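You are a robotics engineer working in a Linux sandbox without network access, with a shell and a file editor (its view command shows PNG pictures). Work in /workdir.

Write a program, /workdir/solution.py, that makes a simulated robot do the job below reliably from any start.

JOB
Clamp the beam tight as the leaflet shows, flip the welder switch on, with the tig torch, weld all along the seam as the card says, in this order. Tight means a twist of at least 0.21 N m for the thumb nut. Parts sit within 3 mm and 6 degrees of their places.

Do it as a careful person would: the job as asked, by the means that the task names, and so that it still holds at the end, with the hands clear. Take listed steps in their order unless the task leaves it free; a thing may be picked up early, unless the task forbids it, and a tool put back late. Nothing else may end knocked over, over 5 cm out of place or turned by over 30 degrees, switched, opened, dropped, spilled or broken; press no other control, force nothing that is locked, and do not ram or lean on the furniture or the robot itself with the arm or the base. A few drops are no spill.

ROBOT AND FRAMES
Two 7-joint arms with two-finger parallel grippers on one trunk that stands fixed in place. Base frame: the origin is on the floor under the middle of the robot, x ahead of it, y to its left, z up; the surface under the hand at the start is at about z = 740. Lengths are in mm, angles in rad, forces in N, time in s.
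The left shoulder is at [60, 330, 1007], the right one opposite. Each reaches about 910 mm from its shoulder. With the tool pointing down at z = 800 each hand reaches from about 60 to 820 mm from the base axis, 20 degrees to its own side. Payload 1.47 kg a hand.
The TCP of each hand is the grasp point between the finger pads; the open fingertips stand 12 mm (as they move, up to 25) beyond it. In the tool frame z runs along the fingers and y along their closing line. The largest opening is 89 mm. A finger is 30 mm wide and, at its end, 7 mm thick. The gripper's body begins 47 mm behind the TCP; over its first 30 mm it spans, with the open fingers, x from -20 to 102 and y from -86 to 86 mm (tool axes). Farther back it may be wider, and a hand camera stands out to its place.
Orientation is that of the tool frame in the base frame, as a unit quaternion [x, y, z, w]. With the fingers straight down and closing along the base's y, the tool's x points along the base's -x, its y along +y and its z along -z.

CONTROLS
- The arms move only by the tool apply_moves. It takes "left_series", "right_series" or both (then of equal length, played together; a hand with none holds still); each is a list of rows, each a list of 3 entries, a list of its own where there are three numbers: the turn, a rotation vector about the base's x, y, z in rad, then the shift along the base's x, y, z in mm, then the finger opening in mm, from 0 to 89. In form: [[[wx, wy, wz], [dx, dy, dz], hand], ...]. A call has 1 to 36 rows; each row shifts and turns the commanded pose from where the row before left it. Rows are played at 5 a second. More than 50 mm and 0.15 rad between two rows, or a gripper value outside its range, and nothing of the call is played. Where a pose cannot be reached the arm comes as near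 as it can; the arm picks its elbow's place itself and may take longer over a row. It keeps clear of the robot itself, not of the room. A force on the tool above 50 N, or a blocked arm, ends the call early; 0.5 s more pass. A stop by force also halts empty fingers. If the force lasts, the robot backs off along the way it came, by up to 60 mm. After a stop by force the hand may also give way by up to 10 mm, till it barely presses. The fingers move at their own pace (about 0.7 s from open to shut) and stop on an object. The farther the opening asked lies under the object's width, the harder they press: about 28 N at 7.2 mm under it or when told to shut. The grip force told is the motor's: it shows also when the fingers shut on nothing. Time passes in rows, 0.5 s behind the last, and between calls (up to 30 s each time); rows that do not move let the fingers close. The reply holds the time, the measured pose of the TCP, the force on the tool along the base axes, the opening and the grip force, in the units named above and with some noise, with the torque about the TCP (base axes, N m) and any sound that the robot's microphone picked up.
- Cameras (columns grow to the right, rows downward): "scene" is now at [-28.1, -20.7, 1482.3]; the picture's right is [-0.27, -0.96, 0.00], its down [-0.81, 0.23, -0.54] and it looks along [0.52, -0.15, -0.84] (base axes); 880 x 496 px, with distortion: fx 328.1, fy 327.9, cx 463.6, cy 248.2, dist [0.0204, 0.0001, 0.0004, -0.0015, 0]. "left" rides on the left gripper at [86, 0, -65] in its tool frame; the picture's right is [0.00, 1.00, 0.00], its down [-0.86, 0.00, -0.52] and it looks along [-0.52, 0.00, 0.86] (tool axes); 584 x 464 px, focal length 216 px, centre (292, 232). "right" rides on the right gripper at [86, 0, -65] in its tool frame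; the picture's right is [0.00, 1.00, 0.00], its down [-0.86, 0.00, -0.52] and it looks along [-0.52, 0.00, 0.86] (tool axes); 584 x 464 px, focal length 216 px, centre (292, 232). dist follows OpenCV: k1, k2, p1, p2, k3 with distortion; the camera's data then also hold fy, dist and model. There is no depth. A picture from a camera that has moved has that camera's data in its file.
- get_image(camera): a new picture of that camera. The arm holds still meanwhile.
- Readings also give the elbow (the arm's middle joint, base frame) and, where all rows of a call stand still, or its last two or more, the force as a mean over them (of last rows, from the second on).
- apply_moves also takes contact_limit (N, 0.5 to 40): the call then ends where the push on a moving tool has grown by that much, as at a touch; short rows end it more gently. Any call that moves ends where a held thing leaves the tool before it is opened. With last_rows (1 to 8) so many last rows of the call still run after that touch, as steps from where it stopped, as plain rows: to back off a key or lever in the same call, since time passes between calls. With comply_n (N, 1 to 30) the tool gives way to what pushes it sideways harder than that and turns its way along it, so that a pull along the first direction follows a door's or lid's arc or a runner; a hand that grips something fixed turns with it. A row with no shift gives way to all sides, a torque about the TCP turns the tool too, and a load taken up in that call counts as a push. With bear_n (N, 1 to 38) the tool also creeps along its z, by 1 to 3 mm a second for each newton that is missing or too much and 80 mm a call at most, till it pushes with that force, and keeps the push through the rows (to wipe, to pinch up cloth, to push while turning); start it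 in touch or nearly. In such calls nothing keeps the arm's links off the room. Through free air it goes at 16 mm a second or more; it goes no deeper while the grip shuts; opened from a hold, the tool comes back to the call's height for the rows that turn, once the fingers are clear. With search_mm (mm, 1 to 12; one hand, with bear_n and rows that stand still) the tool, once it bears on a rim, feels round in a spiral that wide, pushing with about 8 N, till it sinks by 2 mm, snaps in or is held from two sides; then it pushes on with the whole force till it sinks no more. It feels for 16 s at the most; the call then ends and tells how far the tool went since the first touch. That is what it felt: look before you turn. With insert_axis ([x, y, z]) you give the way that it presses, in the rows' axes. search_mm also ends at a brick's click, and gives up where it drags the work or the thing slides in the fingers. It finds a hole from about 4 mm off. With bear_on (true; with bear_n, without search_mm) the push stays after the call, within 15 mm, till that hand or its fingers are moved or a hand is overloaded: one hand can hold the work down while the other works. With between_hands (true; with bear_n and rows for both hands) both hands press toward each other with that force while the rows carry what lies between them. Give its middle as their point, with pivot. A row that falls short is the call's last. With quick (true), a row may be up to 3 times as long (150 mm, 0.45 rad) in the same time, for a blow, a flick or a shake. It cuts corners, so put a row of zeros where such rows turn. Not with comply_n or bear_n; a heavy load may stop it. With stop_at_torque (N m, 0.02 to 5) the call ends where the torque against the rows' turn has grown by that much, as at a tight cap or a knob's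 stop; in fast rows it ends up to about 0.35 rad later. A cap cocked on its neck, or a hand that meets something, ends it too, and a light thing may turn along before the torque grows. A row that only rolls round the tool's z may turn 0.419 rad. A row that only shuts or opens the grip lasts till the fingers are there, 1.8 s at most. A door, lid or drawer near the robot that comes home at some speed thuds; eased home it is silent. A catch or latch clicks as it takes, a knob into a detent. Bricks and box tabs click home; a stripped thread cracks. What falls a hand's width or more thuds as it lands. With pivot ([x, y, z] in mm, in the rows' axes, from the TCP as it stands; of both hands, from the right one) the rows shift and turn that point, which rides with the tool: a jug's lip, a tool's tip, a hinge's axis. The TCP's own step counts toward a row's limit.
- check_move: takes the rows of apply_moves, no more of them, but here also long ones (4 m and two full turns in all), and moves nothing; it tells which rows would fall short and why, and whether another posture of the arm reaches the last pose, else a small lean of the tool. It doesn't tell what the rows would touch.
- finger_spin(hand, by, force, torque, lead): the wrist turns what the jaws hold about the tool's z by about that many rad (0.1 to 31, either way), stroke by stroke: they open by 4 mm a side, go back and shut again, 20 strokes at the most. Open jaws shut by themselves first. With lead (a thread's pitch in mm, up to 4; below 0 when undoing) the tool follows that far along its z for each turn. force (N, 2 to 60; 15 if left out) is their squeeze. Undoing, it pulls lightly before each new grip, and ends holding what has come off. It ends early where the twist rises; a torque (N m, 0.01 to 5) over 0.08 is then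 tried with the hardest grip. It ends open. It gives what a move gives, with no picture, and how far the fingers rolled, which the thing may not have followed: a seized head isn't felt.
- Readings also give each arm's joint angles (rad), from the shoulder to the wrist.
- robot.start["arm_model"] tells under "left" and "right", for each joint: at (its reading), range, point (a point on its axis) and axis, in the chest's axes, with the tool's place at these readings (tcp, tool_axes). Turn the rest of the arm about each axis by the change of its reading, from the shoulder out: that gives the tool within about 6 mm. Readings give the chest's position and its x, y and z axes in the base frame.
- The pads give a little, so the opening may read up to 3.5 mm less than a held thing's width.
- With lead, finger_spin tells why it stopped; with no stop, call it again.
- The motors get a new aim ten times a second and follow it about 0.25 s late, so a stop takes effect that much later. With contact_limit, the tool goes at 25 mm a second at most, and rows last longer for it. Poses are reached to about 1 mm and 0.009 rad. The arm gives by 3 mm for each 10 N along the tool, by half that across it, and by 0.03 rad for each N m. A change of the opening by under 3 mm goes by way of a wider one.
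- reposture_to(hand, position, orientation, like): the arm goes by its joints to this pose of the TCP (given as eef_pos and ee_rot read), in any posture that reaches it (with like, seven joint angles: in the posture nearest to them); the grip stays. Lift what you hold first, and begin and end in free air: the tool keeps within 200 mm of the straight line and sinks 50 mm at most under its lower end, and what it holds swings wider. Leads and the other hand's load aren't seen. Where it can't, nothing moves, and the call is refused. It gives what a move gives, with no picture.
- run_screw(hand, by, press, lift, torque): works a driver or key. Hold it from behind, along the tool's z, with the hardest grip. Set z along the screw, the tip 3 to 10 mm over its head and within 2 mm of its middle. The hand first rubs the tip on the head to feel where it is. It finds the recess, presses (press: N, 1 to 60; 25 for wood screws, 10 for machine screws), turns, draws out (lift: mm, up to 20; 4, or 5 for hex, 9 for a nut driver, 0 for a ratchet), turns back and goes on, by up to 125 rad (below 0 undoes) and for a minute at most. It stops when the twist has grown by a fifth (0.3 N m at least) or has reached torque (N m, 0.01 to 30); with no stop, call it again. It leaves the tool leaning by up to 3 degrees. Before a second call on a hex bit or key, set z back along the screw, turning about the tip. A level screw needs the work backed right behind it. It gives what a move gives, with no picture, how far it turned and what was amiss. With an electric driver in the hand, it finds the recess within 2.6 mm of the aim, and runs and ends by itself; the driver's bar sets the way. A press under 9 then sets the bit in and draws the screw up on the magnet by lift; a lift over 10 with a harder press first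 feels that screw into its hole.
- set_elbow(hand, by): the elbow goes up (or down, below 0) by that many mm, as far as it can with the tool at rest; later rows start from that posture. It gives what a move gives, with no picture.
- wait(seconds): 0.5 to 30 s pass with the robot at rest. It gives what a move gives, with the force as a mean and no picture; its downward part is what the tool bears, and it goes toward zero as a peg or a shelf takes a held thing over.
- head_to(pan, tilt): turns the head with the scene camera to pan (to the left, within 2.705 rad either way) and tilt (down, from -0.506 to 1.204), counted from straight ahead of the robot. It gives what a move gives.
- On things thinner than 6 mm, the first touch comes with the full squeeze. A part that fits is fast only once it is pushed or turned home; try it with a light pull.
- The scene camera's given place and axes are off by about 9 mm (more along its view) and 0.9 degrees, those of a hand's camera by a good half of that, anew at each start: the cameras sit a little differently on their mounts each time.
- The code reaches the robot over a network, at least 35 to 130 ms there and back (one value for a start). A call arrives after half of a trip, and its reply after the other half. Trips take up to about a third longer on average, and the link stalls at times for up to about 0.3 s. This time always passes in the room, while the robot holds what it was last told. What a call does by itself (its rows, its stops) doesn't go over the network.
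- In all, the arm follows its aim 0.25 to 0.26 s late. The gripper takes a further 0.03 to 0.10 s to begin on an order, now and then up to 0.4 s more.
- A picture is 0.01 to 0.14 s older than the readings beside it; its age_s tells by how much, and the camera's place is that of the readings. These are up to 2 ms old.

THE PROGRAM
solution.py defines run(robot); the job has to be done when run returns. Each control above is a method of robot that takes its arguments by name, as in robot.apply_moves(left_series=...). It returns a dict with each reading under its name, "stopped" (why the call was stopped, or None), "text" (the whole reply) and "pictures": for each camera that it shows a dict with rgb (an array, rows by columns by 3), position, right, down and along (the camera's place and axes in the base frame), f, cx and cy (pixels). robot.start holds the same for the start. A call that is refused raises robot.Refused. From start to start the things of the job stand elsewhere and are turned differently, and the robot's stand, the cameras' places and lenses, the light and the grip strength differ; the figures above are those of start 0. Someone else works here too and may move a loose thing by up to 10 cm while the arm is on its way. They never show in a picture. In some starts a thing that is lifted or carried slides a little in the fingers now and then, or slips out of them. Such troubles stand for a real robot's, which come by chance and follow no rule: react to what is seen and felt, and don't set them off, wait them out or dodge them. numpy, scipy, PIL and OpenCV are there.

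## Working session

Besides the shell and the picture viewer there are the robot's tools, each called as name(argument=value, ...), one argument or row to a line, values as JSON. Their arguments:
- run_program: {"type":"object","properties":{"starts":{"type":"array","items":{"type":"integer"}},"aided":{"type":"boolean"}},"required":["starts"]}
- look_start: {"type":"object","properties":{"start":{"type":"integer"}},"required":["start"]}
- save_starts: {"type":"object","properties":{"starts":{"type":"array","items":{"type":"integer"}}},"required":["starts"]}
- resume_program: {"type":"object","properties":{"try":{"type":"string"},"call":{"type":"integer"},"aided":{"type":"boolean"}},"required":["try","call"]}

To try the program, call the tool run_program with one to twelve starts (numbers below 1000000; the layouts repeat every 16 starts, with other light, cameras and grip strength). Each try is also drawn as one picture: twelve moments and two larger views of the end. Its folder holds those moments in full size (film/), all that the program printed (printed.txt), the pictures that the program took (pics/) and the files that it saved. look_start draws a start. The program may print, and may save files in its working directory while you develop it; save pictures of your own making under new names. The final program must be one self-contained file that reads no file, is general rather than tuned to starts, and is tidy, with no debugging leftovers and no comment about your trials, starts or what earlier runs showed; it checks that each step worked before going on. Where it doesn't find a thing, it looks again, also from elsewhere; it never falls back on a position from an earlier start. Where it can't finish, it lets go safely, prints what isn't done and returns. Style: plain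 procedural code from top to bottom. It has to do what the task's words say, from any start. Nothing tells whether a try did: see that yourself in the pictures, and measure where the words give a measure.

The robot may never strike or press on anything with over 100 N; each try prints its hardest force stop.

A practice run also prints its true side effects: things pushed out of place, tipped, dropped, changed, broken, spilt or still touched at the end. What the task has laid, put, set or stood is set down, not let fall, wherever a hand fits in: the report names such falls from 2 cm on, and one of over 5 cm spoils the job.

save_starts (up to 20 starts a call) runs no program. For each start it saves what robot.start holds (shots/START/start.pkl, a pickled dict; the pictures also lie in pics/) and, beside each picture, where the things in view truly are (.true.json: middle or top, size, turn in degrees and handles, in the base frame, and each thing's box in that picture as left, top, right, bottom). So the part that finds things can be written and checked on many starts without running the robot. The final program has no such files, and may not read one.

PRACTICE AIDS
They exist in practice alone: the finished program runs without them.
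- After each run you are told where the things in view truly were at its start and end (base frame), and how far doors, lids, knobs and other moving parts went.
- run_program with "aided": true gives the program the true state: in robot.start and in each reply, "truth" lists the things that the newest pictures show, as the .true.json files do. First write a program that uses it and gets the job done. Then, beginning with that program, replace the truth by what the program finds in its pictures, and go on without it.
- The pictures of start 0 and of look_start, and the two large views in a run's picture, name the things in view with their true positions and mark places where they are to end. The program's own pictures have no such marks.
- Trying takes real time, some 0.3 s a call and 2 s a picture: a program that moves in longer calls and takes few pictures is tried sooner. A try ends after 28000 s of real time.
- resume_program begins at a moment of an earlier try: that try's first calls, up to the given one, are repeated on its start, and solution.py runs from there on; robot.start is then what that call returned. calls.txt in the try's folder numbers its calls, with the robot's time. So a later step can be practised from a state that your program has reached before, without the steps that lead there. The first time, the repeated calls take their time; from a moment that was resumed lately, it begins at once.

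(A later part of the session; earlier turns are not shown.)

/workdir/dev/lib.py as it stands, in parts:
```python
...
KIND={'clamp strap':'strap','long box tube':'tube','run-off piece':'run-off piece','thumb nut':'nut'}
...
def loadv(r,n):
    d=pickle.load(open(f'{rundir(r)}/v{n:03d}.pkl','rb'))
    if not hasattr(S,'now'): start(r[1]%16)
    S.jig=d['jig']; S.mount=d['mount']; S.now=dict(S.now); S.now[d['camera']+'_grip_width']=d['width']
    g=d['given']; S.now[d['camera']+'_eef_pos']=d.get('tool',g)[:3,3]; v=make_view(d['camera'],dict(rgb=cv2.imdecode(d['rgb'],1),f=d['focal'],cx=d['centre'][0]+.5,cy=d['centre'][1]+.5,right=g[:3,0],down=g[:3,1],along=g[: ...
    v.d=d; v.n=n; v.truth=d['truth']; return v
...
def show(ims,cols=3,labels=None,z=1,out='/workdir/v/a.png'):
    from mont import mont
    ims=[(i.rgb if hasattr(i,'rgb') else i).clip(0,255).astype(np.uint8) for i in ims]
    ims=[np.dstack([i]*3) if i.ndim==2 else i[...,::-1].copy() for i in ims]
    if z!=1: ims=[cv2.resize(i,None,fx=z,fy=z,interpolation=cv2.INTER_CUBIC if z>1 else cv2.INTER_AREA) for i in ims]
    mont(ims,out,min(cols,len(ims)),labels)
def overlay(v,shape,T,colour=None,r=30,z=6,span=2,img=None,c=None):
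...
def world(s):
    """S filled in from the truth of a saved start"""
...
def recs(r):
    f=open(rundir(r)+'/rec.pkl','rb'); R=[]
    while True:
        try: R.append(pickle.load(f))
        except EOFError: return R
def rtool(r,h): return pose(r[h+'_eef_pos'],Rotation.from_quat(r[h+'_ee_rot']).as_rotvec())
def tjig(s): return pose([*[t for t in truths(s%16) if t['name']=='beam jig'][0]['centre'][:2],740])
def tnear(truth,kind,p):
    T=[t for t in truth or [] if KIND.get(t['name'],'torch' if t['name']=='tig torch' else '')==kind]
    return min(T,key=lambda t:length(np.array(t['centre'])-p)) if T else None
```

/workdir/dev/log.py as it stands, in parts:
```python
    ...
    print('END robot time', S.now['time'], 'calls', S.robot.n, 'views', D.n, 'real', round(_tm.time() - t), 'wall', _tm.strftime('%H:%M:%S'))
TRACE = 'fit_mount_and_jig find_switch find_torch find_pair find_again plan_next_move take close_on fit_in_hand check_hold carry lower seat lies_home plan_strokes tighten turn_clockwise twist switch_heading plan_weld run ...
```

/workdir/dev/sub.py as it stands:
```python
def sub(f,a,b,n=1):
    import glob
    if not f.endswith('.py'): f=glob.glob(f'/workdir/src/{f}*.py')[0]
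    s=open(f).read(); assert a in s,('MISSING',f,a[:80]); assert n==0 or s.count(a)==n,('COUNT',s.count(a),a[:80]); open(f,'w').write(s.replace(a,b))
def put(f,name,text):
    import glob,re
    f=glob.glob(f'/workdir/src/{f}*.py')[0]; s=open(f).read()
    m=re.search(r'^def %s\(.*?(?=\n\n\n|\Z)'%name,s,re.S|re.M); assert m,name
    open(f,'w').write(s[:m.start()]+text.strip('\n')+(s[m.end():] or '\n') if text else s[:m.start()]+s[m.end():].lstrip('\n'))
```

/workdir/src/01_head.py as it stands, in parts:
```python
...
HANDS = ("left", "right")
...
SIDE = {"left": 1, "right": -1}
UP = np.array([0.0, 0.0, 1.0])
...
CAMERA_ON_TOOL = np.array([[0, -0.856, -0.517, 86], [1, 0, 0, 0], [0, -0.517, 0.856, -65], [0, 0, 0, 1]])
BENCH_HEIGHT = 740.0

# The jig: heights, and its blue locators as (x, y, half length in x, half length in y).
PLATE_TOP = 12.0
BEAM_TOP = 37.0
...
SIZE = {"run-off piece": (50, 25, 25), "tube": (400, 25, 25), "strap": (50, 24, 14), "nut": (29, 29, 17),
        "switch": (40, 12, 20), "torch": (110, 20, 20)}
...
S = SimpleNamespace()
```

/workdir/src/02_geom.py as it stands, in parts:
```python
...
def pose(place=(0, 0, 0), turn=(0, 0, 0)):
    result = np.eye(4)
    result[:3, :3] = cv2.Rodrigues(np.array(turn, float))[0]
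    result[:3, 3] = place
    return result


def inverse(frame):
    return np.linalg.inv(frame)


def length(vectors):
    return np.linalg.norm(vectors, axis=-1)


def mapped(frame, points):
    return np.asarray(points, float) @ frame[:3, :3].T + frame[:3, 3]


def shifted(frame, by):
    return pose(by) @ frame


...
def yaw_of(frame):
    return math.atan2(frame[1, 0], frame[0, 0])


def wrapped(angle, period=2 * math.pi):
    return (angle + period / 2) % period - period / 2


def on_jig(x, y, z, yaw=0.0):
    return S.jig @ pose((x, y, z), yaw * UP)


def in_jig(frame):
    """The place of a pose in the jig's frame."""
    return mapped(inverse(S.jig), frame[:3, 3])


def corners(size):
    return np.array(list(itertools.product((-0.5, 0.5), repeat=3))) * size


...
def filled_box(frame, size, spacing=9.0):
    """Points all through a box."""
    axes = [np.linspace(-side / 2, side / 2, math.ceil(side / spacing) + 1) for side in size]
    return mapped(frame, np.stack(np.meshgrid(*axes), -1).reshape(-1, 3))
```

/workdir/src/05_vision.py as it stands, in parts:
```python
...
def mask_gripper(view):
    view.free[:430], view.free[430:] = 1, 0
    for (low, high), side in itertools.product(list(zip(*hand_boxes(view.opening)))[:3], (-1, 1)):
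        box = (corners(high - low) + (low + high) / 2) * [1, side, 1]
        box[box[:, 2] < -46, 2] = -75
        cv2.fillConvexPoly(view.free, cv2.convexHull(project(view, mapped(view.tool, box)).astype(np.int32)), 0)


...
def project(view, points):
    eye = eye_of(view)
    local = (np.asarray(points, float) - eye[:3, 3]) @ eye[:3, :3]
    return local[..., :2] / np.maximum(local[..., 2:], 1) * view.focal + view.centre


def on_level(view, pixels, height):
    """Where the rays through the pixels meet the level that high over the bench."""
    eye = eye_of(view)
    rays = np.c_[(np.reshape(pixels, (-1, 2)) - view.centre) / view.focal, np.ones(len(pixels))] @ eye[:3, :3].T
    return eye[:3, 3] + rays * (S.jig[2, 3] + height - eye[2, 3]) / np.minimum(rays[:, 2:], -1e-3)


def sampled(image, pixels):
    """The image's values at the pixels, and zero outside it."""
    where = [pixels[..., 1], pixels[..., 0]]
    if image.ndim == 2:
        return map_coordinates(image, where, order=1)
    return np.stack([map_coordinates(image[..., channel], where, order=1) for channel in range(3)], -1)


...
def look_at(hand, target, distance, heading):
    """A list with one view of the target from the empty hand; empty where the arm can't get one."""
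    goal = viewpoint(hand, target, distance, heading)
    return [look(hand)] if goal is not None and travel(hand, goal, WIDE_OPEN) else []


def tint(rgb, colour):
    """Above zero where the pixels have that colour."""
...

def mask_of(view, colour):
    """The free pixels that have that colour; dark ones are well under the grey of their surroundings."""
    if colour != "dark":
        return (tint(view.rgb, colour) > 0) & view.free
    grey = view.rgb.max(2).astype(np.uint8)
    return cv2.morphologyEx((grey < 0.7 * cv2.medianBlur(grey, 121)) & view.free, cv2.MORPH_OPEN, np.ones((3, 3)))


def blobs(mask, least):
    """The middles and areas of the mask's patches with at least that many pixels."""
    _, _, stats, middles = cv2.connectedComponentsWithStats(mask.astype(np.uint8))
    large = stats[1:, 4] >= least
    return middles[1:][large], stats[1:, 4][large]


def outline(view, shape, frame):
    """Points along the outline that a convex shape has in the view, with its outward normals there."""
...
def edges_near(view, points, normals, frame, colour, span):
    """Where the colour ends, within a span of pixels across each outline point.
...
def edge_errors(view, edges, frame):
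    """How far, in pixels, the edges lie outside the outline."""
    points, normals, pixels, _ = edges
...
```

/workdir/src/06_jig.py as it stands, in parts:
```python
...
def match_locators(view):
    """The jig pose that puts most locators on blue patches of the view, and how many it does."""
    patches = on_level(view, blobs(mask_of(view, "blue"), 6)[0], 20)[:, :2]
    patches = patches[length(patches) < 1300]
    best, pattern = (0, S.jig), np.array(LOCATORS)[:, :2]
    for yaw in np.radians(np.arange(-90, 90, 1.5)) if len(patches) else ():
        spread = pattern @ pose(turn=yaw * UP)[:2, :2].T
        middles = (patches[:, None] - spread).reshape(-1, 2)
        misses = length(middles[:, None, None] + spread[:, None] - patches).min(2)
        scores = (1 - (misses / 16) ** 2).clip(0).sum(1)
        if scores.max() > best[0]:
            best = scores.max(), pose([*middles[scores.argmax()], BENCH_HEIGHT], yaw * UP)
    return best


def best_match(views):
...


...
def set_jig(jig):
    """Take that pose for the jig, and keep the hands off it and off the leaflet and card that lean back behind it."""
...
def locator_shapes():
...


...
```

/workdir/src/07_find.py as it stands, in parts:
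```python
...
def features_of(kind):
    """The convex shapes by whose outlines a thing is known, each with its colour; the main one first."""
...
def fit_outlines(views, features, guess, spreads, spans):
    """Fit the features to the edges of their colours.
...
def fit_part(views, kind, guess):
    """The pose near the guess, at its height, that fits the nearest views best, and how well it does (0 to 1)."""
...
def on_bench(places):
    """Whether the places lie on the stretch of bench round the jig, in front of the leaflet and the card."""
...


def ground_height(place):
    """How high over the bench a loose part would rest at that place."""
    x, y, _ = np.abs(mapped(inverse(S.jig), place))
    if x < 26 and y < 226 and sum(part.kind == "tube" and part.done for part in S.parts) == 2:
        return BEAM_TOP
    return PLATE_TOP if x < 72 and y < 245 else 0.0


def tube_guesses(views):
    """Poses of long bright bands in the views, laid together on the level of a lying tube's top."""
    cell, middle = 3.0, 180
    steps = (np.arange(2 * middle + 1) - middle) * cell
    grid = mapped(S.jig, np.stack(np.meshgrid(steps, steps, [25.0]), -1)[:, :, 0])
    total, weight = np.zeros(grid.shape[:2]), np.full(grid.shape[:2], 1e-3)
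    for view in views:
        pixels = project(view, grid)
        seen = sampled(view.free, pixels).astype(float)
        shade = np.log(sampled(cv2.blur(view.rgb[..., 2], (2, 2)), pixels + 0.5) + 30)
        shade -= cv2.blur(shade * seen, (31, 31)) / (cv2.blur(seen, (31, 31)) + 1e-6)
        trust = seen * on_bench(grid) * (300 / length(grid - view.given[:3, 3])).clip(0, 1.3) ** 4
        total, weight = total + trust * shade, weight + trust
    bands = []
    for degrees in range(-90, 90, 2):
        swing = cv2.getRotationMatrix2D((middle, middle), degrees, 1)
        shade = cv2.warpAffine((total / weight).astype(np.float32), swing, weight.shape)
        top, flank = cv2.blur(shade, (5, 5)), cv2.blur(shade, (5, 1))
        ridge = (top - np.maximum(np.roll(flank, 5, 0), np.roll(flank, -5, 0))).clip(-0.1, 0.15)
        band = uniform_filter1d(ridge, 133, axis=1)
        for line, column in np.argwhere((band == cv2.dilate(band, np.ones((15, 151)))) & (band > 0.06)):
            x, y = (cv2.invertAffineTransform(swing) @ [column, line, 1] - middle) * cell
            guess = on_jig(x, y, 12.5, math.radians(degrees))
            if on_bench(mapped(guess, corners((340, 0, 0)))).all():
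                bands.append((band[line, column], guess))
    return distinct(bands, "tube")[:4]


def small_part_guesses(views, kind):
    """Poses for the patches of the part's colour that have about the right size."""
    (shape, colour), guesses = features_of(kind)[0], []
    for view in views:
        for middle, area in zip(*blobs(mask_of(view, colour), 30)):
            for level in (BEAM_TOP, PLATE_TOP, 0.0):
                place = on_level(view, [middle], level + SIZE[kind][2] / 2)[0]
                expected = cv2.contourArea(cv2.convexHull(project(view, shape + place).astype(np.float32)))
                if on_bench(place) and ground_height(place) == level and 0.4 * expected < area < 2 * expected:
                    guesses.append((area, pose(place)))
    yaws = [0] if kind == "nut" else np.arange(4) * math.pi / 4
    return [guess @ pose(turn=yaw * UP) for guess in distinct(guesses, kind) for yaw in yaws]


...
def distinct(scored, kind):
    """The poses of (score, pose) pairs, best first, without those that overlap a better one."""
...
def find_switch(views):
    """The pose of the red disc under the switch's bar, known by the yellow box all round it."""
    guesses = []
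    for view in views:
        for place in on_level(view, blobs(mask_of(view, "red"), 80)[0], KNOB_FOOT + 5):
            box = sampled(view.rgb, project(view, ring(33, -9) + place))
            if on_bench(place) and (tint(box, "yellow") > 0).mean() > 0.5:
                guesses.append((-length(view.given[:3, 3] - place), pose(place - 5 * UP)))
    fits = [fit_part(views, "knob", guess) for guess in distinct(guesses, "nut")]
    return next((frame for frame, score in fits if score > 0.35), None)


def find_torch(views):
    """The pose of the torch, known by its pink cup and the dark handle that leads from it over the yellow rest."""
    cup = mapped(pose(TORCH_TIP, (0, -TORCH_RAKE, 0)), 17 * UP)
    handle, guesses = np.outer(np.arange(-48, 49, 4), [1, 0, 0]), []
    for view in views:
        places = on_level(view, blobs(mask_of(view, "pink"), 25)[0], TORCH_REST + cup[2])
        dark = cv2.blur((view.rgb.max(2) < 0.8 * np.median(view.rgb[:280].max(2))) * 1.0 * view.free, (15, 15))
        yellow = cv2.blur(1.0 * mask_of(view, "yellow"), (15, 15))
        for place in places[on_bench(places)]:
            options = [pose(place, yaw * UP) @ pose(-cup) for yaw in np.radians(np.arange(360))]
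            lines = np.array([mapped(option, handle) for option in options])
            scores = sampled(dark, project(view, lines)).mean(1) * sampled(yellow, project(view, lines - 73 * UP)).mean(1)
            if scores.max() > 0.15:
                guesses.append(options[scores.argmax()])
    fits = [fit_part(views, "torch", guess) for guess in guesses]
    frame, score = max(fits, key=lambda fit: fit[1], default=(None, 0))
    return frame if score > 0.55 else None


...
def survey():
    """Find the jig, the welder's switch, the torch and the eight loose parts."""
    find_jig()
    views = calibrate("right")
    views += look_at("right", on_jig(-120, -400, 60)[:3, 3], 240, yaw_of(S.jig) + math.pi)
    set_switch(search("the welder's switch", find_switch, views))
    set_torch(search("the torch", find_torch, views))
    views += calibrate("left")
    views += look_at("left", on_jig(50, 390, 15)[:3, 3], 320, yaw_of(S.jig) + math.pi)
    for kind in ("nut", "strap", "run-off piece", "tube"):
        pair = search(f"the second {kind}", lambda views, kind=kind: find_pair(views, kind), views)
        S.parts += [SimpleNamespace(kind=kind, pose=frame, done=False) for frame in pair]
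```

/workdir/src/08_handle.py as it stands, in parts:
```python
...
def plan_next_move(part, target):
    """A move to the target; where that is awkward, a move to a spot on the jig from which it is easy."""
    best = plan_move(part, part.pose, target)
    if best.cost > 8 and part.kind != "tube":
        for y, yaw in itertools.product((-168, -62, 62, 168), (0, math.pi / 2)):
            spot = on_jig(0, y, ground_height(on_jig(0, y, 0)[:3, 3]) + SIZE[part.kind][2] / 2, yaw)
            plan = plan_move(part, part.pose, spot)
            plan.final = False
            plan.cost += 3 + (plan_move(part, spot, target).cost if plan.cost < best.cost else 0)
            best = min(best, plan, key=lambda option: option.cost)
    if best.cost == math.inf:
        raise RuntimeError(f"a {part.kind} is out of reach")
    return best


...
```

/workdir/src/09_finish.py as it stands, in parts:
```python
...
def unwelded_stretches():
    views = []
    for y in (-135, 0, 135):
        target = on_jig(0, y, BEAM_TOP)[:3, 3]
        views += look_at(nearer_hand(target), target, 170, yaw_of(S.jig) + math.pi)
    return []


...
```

View /workdir/v/a.png

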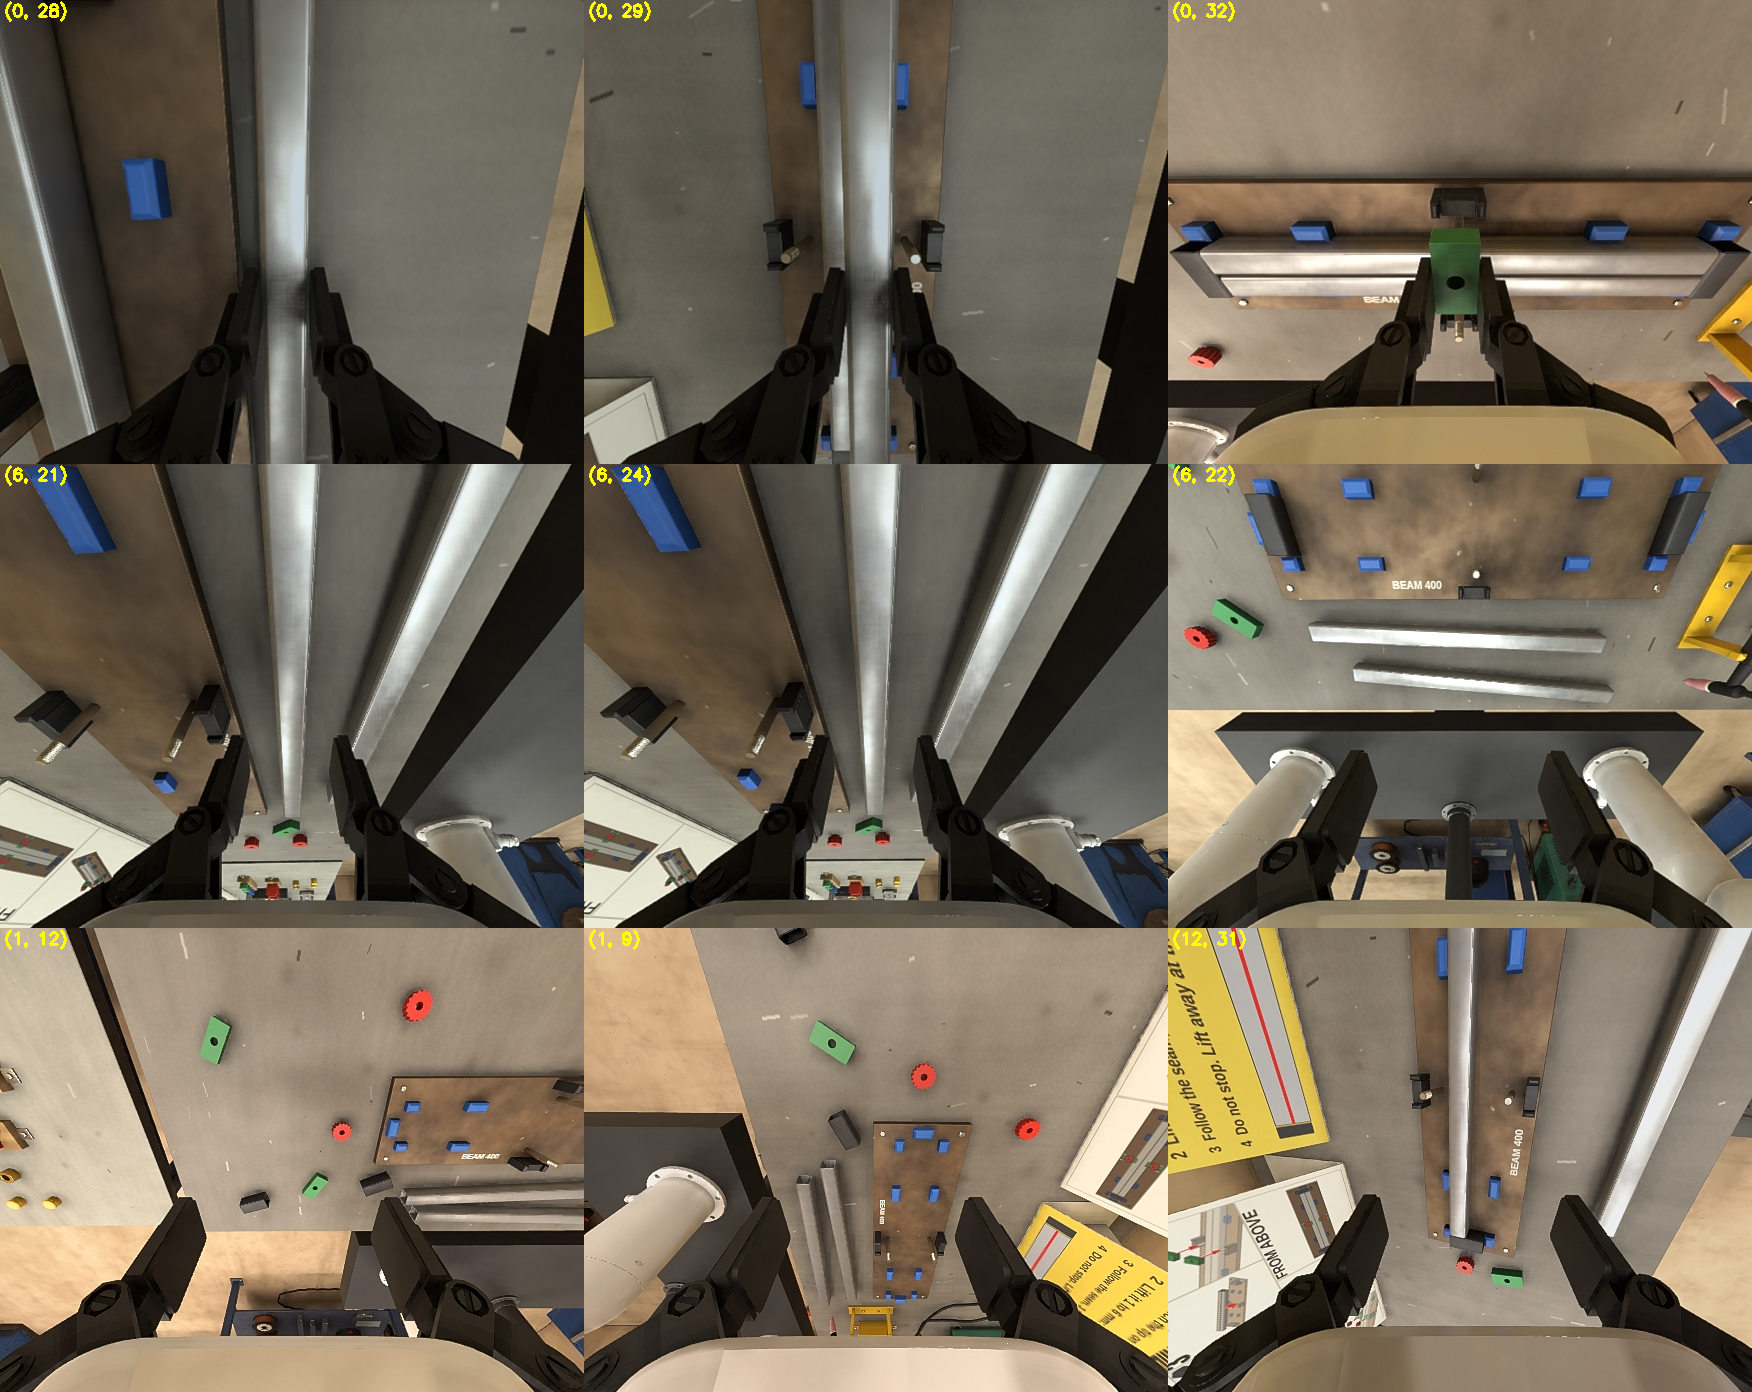

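```bash
cd /workdir/dev; cat > t.py <<'E'
from lib import *
world(1); r=(12,1); V=[loadv(r,n) for n in range(3,13)]; [mask_gripper(v) for v in V]
kind='run-off piece'
G=small_part_guesses(V,kind)
for g in G[::4]:
    if length(in_jig(g)[:2]-[-113,235])<40 or length(in_jig(g)[:2]-[-158,461])<40: print(in_jig(g),[('%.2f'%sc,in_jig(f)[:2].round(),round(np.degrees(yaw_of(f)))) for f,sc in [fit_part(V,kind,g@pose(turn=k*np.pi/4*UP)) for k in range(4)]])
ims=[]
for p in S.parts:
    if p.kind==kind:
        vs=sorted([v for v in V if sampled(v.free, project(v,p.pose[None,:3,3]))[0]],key=lambda v:length(v.given[:3,3]-p.pose[:3,3]))[:4]
        print([v.n for v in vs],fit_part(V,kind,p.pose)[1]); ims+=[overlay(v,features_of(kind)[0][0],p.pose,'dark',r=36,z=6) for v in vs]
ims+=[mask_of(V[-1],'dark')[:438,100:538]*255]
show(ims,4)
R=recs((12,0)); W=np.array([np.r_[q['r']['left_wrist_force'],q['r']['left_wrist_torque']] for q in R if q['name']=='wait' and q['n']>200]); print('wait',W.mean(0),W.std(0))
W=np.array([np.r_[q['r']['left_wrist_force'],q['r']['left_wrist_torque']] for q in R if q['name']!='wait' and q['n']>200]); print('move',W.mean(0),W.std(0))
for s in (0,12):
  for q in recs((12,s)):
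    if q['held'] and q['held'][0]=='tube' or 'lies_home' in q['stack'] and s==12 and q['n']>155:
        T=rtool(q['r'],'left'); t=tnear(q['r']['truth'],'tube',T[:3,3]); J=tjig(s)
        print(q['n'],q['stack'][-1:],q['name'][:4],q['r']['left_wrist_force'],q['r']['left_wrist_torque'],(T-J)[:3,3].round(1),t['centre']-J[:3,3],t['tilt'],np.array(t['foot_top_z'])-740)
E
python3 t.py
```

```text
[-100.19  234.34   12.5 ] [('0.22', array([-98., 233.]), -3), ('0.23', array([-96., 233.]), 37), ('0.29', array([-105.,  235.]), 96), ('0.24', array([-106.,  235.]), 140)]
[-154.3   458.45   12.5 ] [('0.24', array([-155.,  453.]), -23), ('0.32', array([-153.,  458.]), 73), ('0.99', array([-158.,  461.]), 109), ('0.99', array([-158.,  461.]), 109)]
[8, 9, 10, 12] 0.995475113122172
[12, 10, 11, 4] 0.9864864864864865
wait [-0.    0.01  0.    0.   -0.   -0.  ] [0.48 0.52 0.5  0.02 0.02 0.02]
move [-0.01  0.04 -0.04 -0.   -0.    0.  ] [0.53 0.49 0.5  0.02 0.02 0.02]
121 ['take'] wait [-0.6, 0.7, 1.4] [0.34, 0.1, 0.27] [-174.2    0.4   40.1] [-174.  -27.   13.] 0 [ 0. 25.]
123 ['carry'] appl [0.3, -0.1, -4.8] [0.09, 0.0, 0.02] [-174.8    1.9   77.9] [-174.  -25.   50.] 0 [37. 63.]
124 ['carry'] appl [-0.6, 0.4, -4.3] [0.07, 0.0, 0.01] [13.2 27.3 94.5] [13.  0. 67.] 0 [54. 79.]
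125 ['check_hold'] wait [0.8, 0.2, -4.6] [0.11, -0.01, 0.03] [13.2 27.7 94.7] [13.  0. 67.] 0 [54. 81.]
127 ['seat'] appl [0.6, -0.5, -3.6] [0.12, 0.0, 0.01] [10.  20.  76.3] [10. -9. 51.] 5 [22. 79.]
128 ['seat'] appl [0.6, -0.8, -3.4] [0.13, 0.01, -0.03] [ 9.6 32.1 77.5] [10.  3. 52.] 5 [24. 80.]
129 ['seat'] appl [-0.3, -4.3, -2.9] [0.19, 0.01, 0.03] [ 9.9 28.6 56.8] [10.  1. 30.] 1 [16. 44.]
130 ['seat'] appl [-2.4, -2.7, -3.8] [0.01, 0.06, 0.1] [13.5 28.6 55.6] [13.  1. 28.] 1 [14. 43.]
131 ['seat'] appl [-0.1, -0.7, -3.8] [-0.33, -0.02, -0.14] [13.5 28.5 52.1] [13.  1. 25.] 0 [12. 37.]
146 ['take'] wait [-2.0, -0.7, 1.1] [0.28, 0.01, 0.1] [-98.1 -58.5  40.5] [-99. -74.  13.] 0 [ 0. 25.]
148 ['carry'] appl [-0.2, -0.2, -3.7] [0.08, 0.01, 0.01] [-99.  -57.9  94.3] [-99. -74.  66.] 0 [53. 80.]
149 ['carry'] appl [-0.6, 0.2, -3.9] [0.03, 0.01, 0.04] [-13.   15.9 114.1] [-13.   0.  86.] 0 [73. 99.]
150 ['check_hold'] wait [0.5, -0.7, -3.6] [0.06, 0.0, 0.0] [-13.1  15.7 114.1] [-13.   0.  86.] 0 [74. 99.]
152 ['seat'] appl [0.2, 1.0, -3.6] [0.1, -0.05, -0.02] [-14.3  12.9  85. ] [-14.  -7.  60.] 9 [ 15. 105.]
153 ['seat'] appl [-0.4, -1.2, -4.3] [0.07, 0.02, -0.06] [-14.8  22.7  84.5] [-15.   3.  59.] 9 [ 15. 104.]
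154 ['seat'] appl [-0.1, 0.1, -4.6] [0.07, 0.01, -0.03] [-14.9  19.9  74.8] [-15.   1.  49.] 6 [16. 81.]
155 ['seat'] appl [-0.3, -0.8, -3.9] [0.08, 0.07, 0.02] [-11.7  18.   74.8] [-11.   0.  49.] 5 [17. 80.]
156 ['seat'] appl [-0.6, 0.0, -3.8] [0.09, 0.04, 0.03] [-11.6  19.   75.3] [-11.   1.  49.] 5 [18. 80.]
157 ['seat'] appl [0.3, -1.7, -1.5] [0.3, -0.01, -0.1] [-12.3  18.9  66.1] [-12.   1.  39.] 4 [12. 67.]
145 ['take'] wait [-1.1, -0.7, 0.9] [0.12, 0.03, -0.01] [-118.9   23.1   40.3] [-118.   -3.   12.] 0 [ 0. 25.]
147 ['carry'] appl [1.1, 0.6, -4.3] [0.12, 0.02, -0.01] [-119.4   24.    78.8] [-119.   -2.   51.] 0 [37. 64.]
148 ['carry'] appl [0.0, 0.4, -4.9] [0.07, 0.0, -0.03] [ 5.9 26.6 99.7] [13.  0. 73.] 15 [57. 88.]
149 ['check_hold'] wait [-0.3, 0.4, -4.6] [0.11, 0.03, 0.0] [ 5.8 26.6 99.8] [13.  0. 73.] 15 [57. 88.]
151 ['seat'] appl [-0.1, -0.3, -5.3] [0.16, 0.02, 0.01] [ 2.5 18.3 77. ] [10. -9. 52.] 15 [22. 81.]
152 ['seat'] appl [0.5, -0.2, -4.5] [0.11, 0.06, -0.03] [ 2.4 30.6 77.2] [10.  3. 52.] 15 [23. 81.]
153 ['seat'] appl [0.5, -0.6, -4.8] [0.04, 0.04, 0.04] [ 1.9 27.2 56.2] [ 9.  1. 29.] 15 [13. 45.]
154 ['seat'] appl [-0.3, -0.3, -3.3] [0.15, 0.01, 0.06] [ 4.  26.3 56.1] [11.  0. 29.] 15 [13. 45.]
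155 ['seat'] appl [-0.7, -0.4, -4.1] [0.15, 0.06, 0.07] [ 4.  26.3 56.1] [11.  0. 29.] 15 [13. 45.]
156 ['seat'] appl [-0.5, 0.2, -2.9] [0.14, 0.03, 0.07] [ 3.8 27.1 54.6] [11.  1. 27.] 15 [11. 43.]
159 ['lies_home'] appl [0.4, 1.3, -0.1] [0.02, 0.01, 0.02] [ -9.   36.3 108.6] [12.  1. 24.] 0 [12. 37.]
160 ['lies_home'] appl [-0.1, 0.9, -1.0] [-0.02, -0.01, 0.0] [ 6.3 25.1 94.3] [12.  1. 24.] 0 [12. 37.]
161 ['lies_home'] appl [-2.7, 0.9, 4.7] [0.07, 0.07, 0.02] [ 5.8 25.3 64.3] [13.  1. 24.] 0 [12. 37.]
162 ['lies_home'] appl [0.1, -0.5, -0.7] [-0.02, 0.0, -0.03] [ -9.7  34.6 115. ] [13.  1. 24.] 0 [12. 37.]
```

View /workdir/v/a.png

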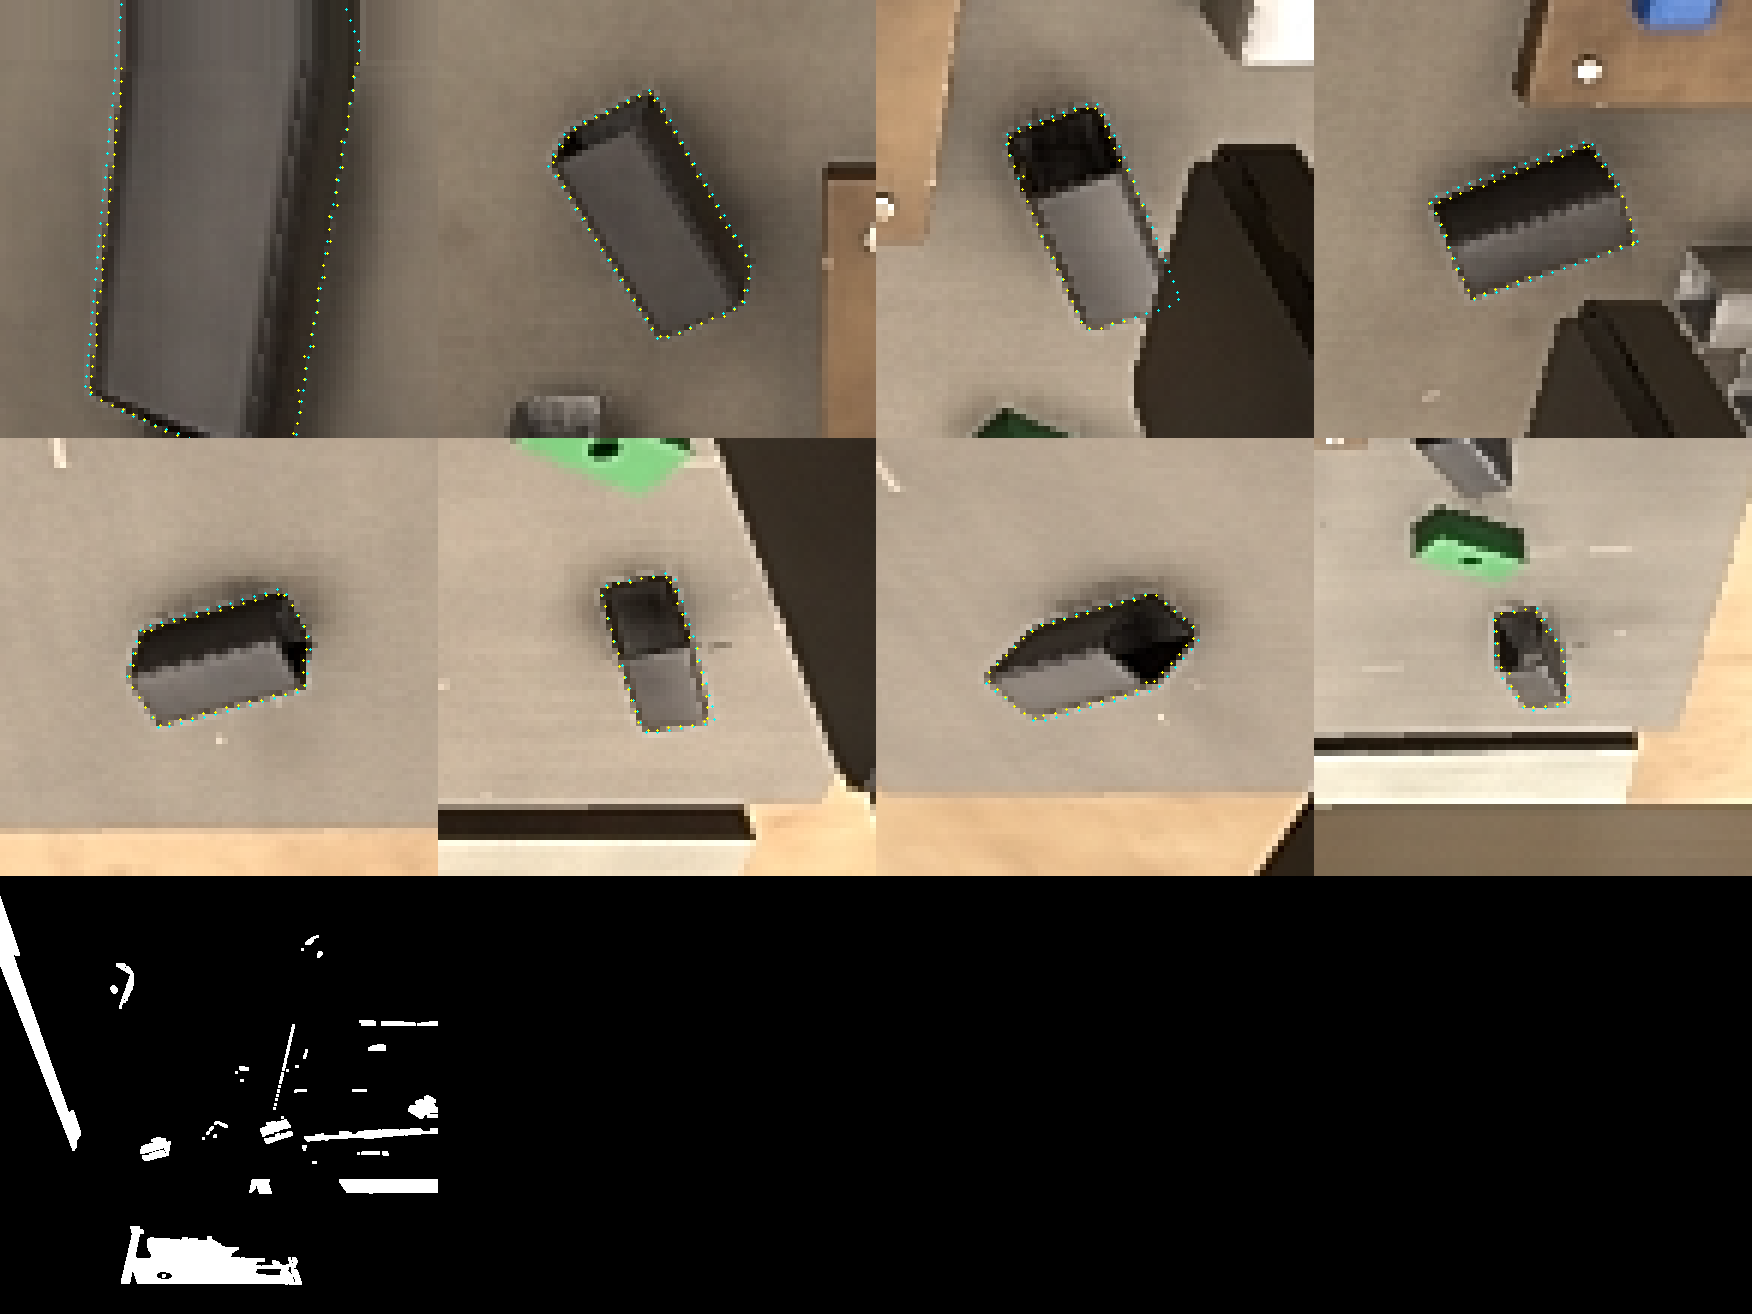

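```bash
cd /workdir/dev && python3 - <<'E'
from sub import *
put('07','ground_height','''
def ground_height(x, y):
    """How high over the bench a loose part would rest at these places of the jig's frame."""
    has_beam = sum(part.kind == "tube" and part.done for part in S.parts) == 2
    return np.maximum(PLATE_TOP * ((abs(x) < 72) & (abs(y) < 245)), has_beam * BEAM_TOP * ((abs(x) < 26) & (abs(y) < 226)))


def map_from_above(views, colour, height):
    """The views laid together as a map, that high over the ground: its cells' places, and how much they have the colour."""
    x, y = np.meshgrid(*[np.arange(-200, 201) * MAP_CELL] * 2)
    places = mapped(S.jig, np.stack([x, y, ground_height(x, y) + height], -1))
    total, weight = np.zeros(x.shape), np.full(x.shape, 1e-3)
    for view in views:
        pixels = project(view, places)
        seen = sampled(view.free, pixels).astype(float)
        if colour in ("bright", "dark"):
            shade = np.log(sampled(cv2.blur(view.rgb[..., 2], (2, 2)), pixels + 0.5) + 30)
            if colour == "dark":
                shade = -np.log(sampled(view.rgb.max(2), pixels) + 30)
            shade -= cv2.blur(shade * seen, (31, 31)) / (cv2.blur(seen, (31, 31)) + 1e-6)
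        else:
            shade = sampled(1.0 * mask_of(view, colour), pixels)
        trust = seen * on_bench(places) * (300 / length(places - view.given[:3, 3])).clip(0, 1.3) ** 4
        total, weight = total + trust * shade, weight + trust
    return places, (total / weight).astype(np.float32)
''')
put('07','tube_guesses','''
def tube_guesses(views):
    """Poses of the long bright bands on the map."""
    _, shades = map_from_above(views, "bright", 25)
    middle, bands = len(shades) // 2, []
    for degrees in range(-90, 90, 2):
        swing = cv2.getRotationMatrix2D((middle, middle), degrees, 1)
        shade = cv2.warpAffine(shades, swing, shades.shape)
        top, flank = cv2.blur(shade, (5, 5)), cv2.blur(shade, (5, 1))
        ridge = (top - np.maximum(np.roll(flank, 5, 0), np.roll(flank, -5, 0))).clip(-0.1, 0.15)
        band = uniform_filter1d(ridge, round(SIZE["tube"][0] / MAP_CELL), axis=1)
        for line, column in np.argwhere((band == cv2.dilate(band, np.ones((15, 151)))) & (band > 0.06)):
            x, y = (cv2.invertAffineTransform(swing) @ [column, line, 1] - middle) * MAP_CELL
            guess = on_jig(x, y, ground_height(x, y) + 12.5, math.radians(degrees))
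            if on_bench(mapped(guess, corners((340, 0, 0)))).all():
                bands.append((band[line, column], guess))
    return distinct(bands, "tube")[:4]
''')
put('07','small_part_guesses','''
def small_part_guesses(views, kind):
    """Poses of the spots on the map that stand out most by the part's colour."""
    places, shades = map_from_above(views, features_of(kind)[0][1], SIZE[kind][2] / 2)
    spots = cv2.GaussianBlur(shades, (0, 0), 3.5) - cv2.GaussianBlur(shades, (0, 0), 9)
    peaks = (spots == cv2.dilate(spots, np.ones((11, 11)))) & (spots > 0.06)
    best = places[peaks][np.argsort(-spots[peaks])[:12]]
    return [pose(place, yaw * UP) for place in best for yaw in np.radians(range(0, 180, 180 if kind == "nut" else 45))]
''')
put('05','mask_of','''
def mask_of(view, colour):
    return (tint(view.rgb, colour) > 0) & view.free
''')
sub('01','BENCH_HEIGHT = 740.0\n','BENCH_HEIGHT = 740.0\nMAP_CELL = 3.0\n')
sub('08','ground_height(on_jig(0, y, 0)[:3, 3])','ground_height(0, y)')
put('06','fit_mount_and_jig','''
def fit_mounts_and_jig(views):
    """Fit the cameras' seats on the hands and the jig's pose to the locators. Returns the error in pixels."""
    shapes, rough = locator_shapes(), best_match(views[:4])[1]
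    spreads = np.array([8, 8, 8, 0.02, 0.02, 0.02] * 2 + [30, 30, 0.1, 2])

    def adopt(values):
        for hand, seat in zip(HANDS, values[:12].reshape(2, 2, 3)):
            S.mount[hand] = pose(*seat)
        return rough @ pose((values[12], values[13], 0), values[14] * UP)

    def patch_errors(values, pairs):
        jig = adopt(values)
        return np.concatenate([project(view, mapped(jig, point)) - patch for view, point, patch in pairs] + [values / spreads])

    def outline_errors(values, found):
        jig, widening = adopt(values), values[15]
        return np.concatenate([edge_errors(view, edges, jig) - widening for view, edges in found] + [values / spreads])

    values = np.zeros(len(spreads))
    for reach in (24, 10):
        jig, pairs = adopt(values), []
        for view in views:
            patches = blobs(mask_of(view, "blue"), 25)
            for patch, place in zip(patches, on_level(view, patches, 19)):
                point = min((shape.mean(0) for shape in shapes), key=lambda middle: length(mapped(jig, middle) - place))
                if length(mapped(jig, point) - place) < reach:
                    pairs.append((view, point, patch))
        if sum(view.camera == views[-1].camera for view, _, _ in pairs) < 10:
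            return math.inf
        values = least_squares(patch_errors, values, args=(pairs,), loss="soft_l1", x_scale=spreads).x
    for span in (3, 1.5):
        jig, found = adopt(values), []
        for view in views:
            mask_gripper(view)
            points, normals = (np.concatenate(part) for part in zip(*(outline(view, shape, jig) for shape in shapes)))
            found.append((view, edges_near(view, points, normals, jig, "blue", span)))
        result = least_squares(outline_errors, values, args=(found,), loss="soft_l1", f_scale=0.3, x_scale=spreads)
        values = result.x
    set_jig(adopt(values))
    return np.median(np.abs(result.fun))
''')
put('06','calibrate','''
def calibrate(hand, views):
    """Add views of this hand's half of the jig from all round, which fix the jig's pose and the camera's seat."""
    side, quarter = SIDE[hand], SIDE[hand] * math.pi / 2
    first = ((0, 190, 240, 0), (-70, 290, 290, -quarter), (0, 165, 135, -quarter),
             (130 * side, 60, 310, math.pi), (0, 60, 240, quarter), (0, 165, 135, quarter))
    further = ((0, 200, 260, math.pi), (0, 80, 260, 0), (0, 160, 300, quarter))
    for stations in (first, further):
        for x, y, distance, heading in stations:
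            views += look_at(hand, on_jig(x, side * y, 20)[:3, 3], distance, yaw_of(S.jig) + heading)
        if sum(view.camera == hand for view in views) >= 4 and fit_mounts_and_jig(views) < 0.4:
            return
    raise RuntimeError(f"the {hand} camera's pictures of the jig don't agree")
''')
sub('06','blobs(mask_of(view, "blue"), 6)[0]','blobs(mask_of(view, "blue"), 6)')
sub('07','blobs(mask_of(view, "red"), 80)[0]','blobs(mask_of(view, "red"), 80)')
sub('07','blobs(mask_of(view, "pink"), 25)[0]','blobs(mask_of(view, "pink"), 25)')
put('05','blobs','''
def blobs(mask, least):
    """The middles of the mask's patches with at least that many pixels."""
    _, _, stats, middles = cv2.connectedComponentsWithStats(mask.astype(np.uint8))
    return middles[1:][stats[1:, cv2.CC_STAT_AREA] >= least]
''')
sub('07','    views = calibrate("right")\n','    views = []\n    calibrate("right", views)\n')
sub('07','    views += calibrate("left")\n','    calibrate("left", views)\n')
E
cat > tfind.py <<'E'
from lib import *
def err(f,T,kind):
    t=min(T,key=lambda t:length(t[:2,3]-f[:2,3])); d=mapped(inverse(t),f[:3,3]); return np.r_[d[:2],0 if kind=='nut' else np.degrees(wrapped(yaw_of(f)-yaw_of(t),np.pi))]
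def check(vs,s):
    for kind in KIND.values():
        t=time.time(); T=[p.pose for p in S.parts if p.kind==kind]
        G=tube_guesses(vs) if kind=='tube' else small_part_guesses(vs,kind); F=[fit_part(vs,kind,g) for g in G]
        rank=[(int(np.argmin([length((g-x)[:2,3]) for g in G]))//(4 if kind[0] in 'rs' else 1),round(min(length((g-x)[:2,3]) for g in G))) for x in T]
        K=distinct([(sc,f) for f,sc in F],kind); t=time.time()-t
        print(s,kind[:3],'%.1fs'%t,rank,*['%.2f%s'%([sc for f,sc in F if f is k][0],np.round(err(k,T,kind),1) if length(err(k,T,kind)[:2])<30 else 'X') for k in K[:3]])
if __name__=='__main__':
  for r,ss,ns in eval(sys.argv[1]):
    for s in ss:
      world(s%16); V=[loadv((r,s),n) for n in ns]; [mask_gripper(v) for v in V]; check(V,s)
E
python3 tfind.py '[(12,(0,1,6,12),range(3,13)),(11,(8,10,11),(3,8,10,11,12,15,16))]'
```

```text
0 str 0.6s [(0, 1), (1, 4)] 0.88[ 1.3 -1.7 -0.1] 0.87[ 0.  -0.1  0.3] 0.36X
0 tub 0.6s [(0, 1), (1, 0)] 0.91[ 0.1  0.1 -0.4] 0.90[-0.1  0.3 -0.6] 0.45X
0 run 1.2s [(0, 18), (1, 16)] 0.87[-0.4  0.5 -0.4] 0.79[-0.1 -0.3  1.1] 0.55X
0 nut 0.3s [(0, 3), (1, 1)] 0.87[0.2 0.1 0. ] 0.85[0.3 0.8 0. ] 0.12X
1 str 0.4s [(1, 1), (0, 1)] 0.97[-0.2 -0.4  0.2] 0.76[-0.3 -0.3 -0.2] 0.37X
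1 tub 0.5s [(1, 2), (0, 2)] 0.87[-0.7  1.2 -0.4] 0.82[-0.4  0.3 -0.3] 0.43X
1 run 1.1s [(11, 21), (0, 20)] 0.99[-0.1 -0.5  0.3] 0.46X 0.45X
1 nut 0.3s [(1, 2), (0, 2)] 0.96[-0.5  0.6  0. ] 0.88[ 0.1 -0.2  0. ] 0.09X
6 str 0.5s [(0, 2), (1, 2)] 0.95[ 0.4 -0.6  0.4] 0.90[-1.1 -0.  -0.5] 0.36X
6 tub 0.5s [(1, 3), (0, 2)] 0.85[-0.1  0.7  0.5] 0.84[0.1 1.3 0.2] 0.23X
6 run 1.1s [(8, 20), (1, 22)] 0.57[-11.   -1.2   0.1] 0.47X 0.42X
6 nut 0.3s [(1, 1), (0, 3)] 0.92[ 0.9 -0.4  0. ] 0.89[-0.2  0.8  0. ] 0.15X
12 str 0.4s [(0, 2), (1, 3)] 0.82[0.5 0.4 0.3] 0.78[-0.4 -0.  -0.9] 0.17X
12 tub 0.6s [(1, 1), (0, 1)] 0.87[ 0.3 -0.7  0.1] 0.83[1.2 0.1 0. ] 0.42X
12 run 1.2s [(6, 15), (0, 24)] 0.59[-5.6 -0.5  0. ] 0.43[-17.2  -0.7   0.8] 0.42X
12 nut 0.2s [(1, 2), (0, 5)] 0.96[0.7 0.7 0. ] 0.92[-0.3  0.1  0. ] 0.12X
8 str 0.3s [(0, 2), (1, 2)] 0.88[-0.  -1.2 -0. ] 0.78[0.1 0.4 0. ] 0.17X
8 tub 0.4s [(1, 1), (0, 6)] 0.63[0.4 0.5 0.3] 0.63[ 0.4  0.1 -0.4] 0.39X
8 run 0.9s [(0, 19), (1, 22)] 0.43[14.3  0.  -0.1] 0.39X 0.39X
8 nut 0.2s [(2, 3), (0, 5)] 0.87[-0.9 -0.3  0. ] 0.59[-1.   0.3  0. ] 0.50X
10 str 0.3s [(1, 2), (0, 1)] 0.92[ 0.8  0.3 -0.3] 0.90[ 0.8  0.7 -0.2]
10 tub 0.5s [(1, 6), (0, 4)] 0.86[ 0.2 -0.5 -0.4] 0.83[1.1 0.7 0.4] 0.23X
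10 run 0.9s [(1, 13), (0, 15)] 0.98[ 0.   1.4 -0.2] 0.39X 0.38X
10 nut 0.2s [(3, 1), (2, 1)] 0.94[ 0.9 -1.2  0. ] 0.86[-0.7 -0.5  0. ] 0.44X
11 str 0.3s [(1, 3), (0, 2)] 0.88[-0.5 -1.   0.2] 0.82[ 0.1 -1.1 -0.3]
11 tub 0.4s [(1, 7), (0, 2)] 0.84[0.5 1.7 0.5] 0.81[0.  0.1 0.3] 0.45X
11 run 0.9s [(1, 12), (0, 24)] 0.88[0.5 0.6 1.4] 0.51[-14.5  -0.7   0.3] 0.36X
11 nut 0.2s [(1, 3), (2, 4)] 1.00[-1.1  1.3  0. ] 0.96[ 1. -1.  0.] 0.60X
```

```bash
cd /workdir/dev && python3 - <<'E'
from sub import *
put('07','small_part_guesses','''
def snap_to_edges(views, kind, place):
    """The pose near that place at which a dark part's outline lies most on edges that are dark inside."""
    shape, best = features_of(kind)[0][0], (-1, None)
    shifts = filled_box(np.eye(4), (54, 54, 0), 3.0)
    for yaw in np.radians(range(0, 180, 12)):
        frame, support = pose(place, yaw * UP), np.zeros(len(shifts))
        for view in nearest_views(views, place):
            points, normals = outline(view, shape, frame)
            some = np.linspace(0, len(points) - 1, 24).astype(int)
            pixels = project(view, mapped(frame, points[some]) + shifts[:, None])
            across = normals[some] * (1 + 300 / length(view.given[:3, 3] - place))
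            inner, outer = (sampled(view.rgb[..., 0], pixels + side * across) for side in (-1, 1))
            support += (((outer - inner) / (inner + 30)).clip(0, 0.15) * (inner > 0)).mean(1)
        if support.max() > best[0]:
            best = support.max(), shifted(frame, shifts[support.argmax()])
    return best[1]


def small_part_guesses(views, kind):
    """Poses of the spots on the map that stand out most by the part's colour."""
    places, shades = map_from_above(views, features_of(kind)[0][1], SIZE[kind][2] / 2)
    spots = cv2.GaussianBlur(shades, (0, 0), 3.5) - cv2.GaussianBlur(shades, (0, 0), 9)
    peaks = (spots == cv2.dilate(spots, np.ones((11, 11)))) & (spots > 0.04)
    best = places[peaks][np.argsort(-spots[peaks])[:24]]
    if kind == "run-off piece":
        return [snap_to_edges(views, kind, place) for place in best]
    return [pose(place, yaw * UP) for place in best for yaw in np.radians(range(0, 180, 180 if kind == "nut" else 45))]
''')
put('07','fit_part','''
def nearest_views(views, place):
    showing = [view for view in views if sampled(view.free, project(view, [place]))[0]]
    return sorted(showing, key=lambda view: length(view.given[:3, 3] - place))[:4]


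def fit_part(views, kind, guess):
    """The pose near the guess, at its height, that fits the nearest views best, and how well it does (0 to 1)."""
    views = nearest_views(views, guess[:3, 3])
    if not views:
        return guess, 0.0
    round_part = kind in ("nut", "knob")
    return fit_outlines(views, features_of(kind), guess, (10, 10, 0, 0, 0, 0 if round_part else 0.6), (6, 4, 2))
''')
sub('/workdir/dev/tfind.py',"in 'rs'","in 's'")
sub('/workdir/dev/tfind.py',"for kind in KIND.values():","for kind in [k for k in KIND.values() if k[0] in (sys.argv[2:] or ['stnr'])[0]]:")
sub('/workdir/dev/tfind.py',"else 'X')","else 'X%s'%in_jig(k)[:2].astype(int))")
E
python3 tfind.py '[(12,(0,1,6,12),range(3,13)),(11,(0,1,8,10,11,12),(3,8,10,11,12,15,16))]' r
```

```text
0 run 1.7s [(0, 1), (1, 1)] 0.94[-1.   0.5 -0.6] 0.80[-0.2 -0.3  0.9] 0.65X[ -81 -201]
1 run 1.8s [(11, 2), (0, 3)] 1.00[0.2 0.3 0. ] 0.99[-0.  -0.5  0.3] 0.52X[-272 -435]
6 run 1.7s [(8, 2), (1, 2)] 0.98[ 0.2 -1.4  0.5] 0.93[-0.1  0.8  0. ] 0.54X[-271 -319]
12 run 1.8s [(6, 2), (0, 2)] 0.99[-0.  -0.3 -0.2] 0.95[-0.3 -0.7 -0. ] 0.62X[-185  203]
0 run 1.4s [(0, 1), (1, 1)] 0.83[-1.6  0.7  0.3] 0.71[-3.4 -0.6 -0.4] 0.56X[ -80 -212]
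1 run 1.4s [(1, 2), (0, 3)] 1.00[-1.7  1.6  0.4] 0.62[ 0.1 -0.4  0.6] 0.60X[-261 -561]
8 run 1.4s [(0, 4), (1, 2)] 0.93[-0.7  0.1 -0.2] 0.93[ 0.4  1.6 -0.6] 0.52X[ 198 -438]
10 run 1.6s [(1, 3), (0, 2)] 0.99[0.  1.4 0.3] 0.82[0.4 0.9 0.9] 0.51X[-50 329]
11 run 1.4s [(1, 2), (0, 2)] 0.93[0.6 0.7 0.3] 0.92[ 1.2 -0.5 -0.6] 0.50X[-91 348]
12 run 1.5s [(7, 2), (0, 3)] 0.94[-0.1 -0.9  0.2] 0.88[-0.8  0.6 -0. ] 0.59X[ 195 -445]
```

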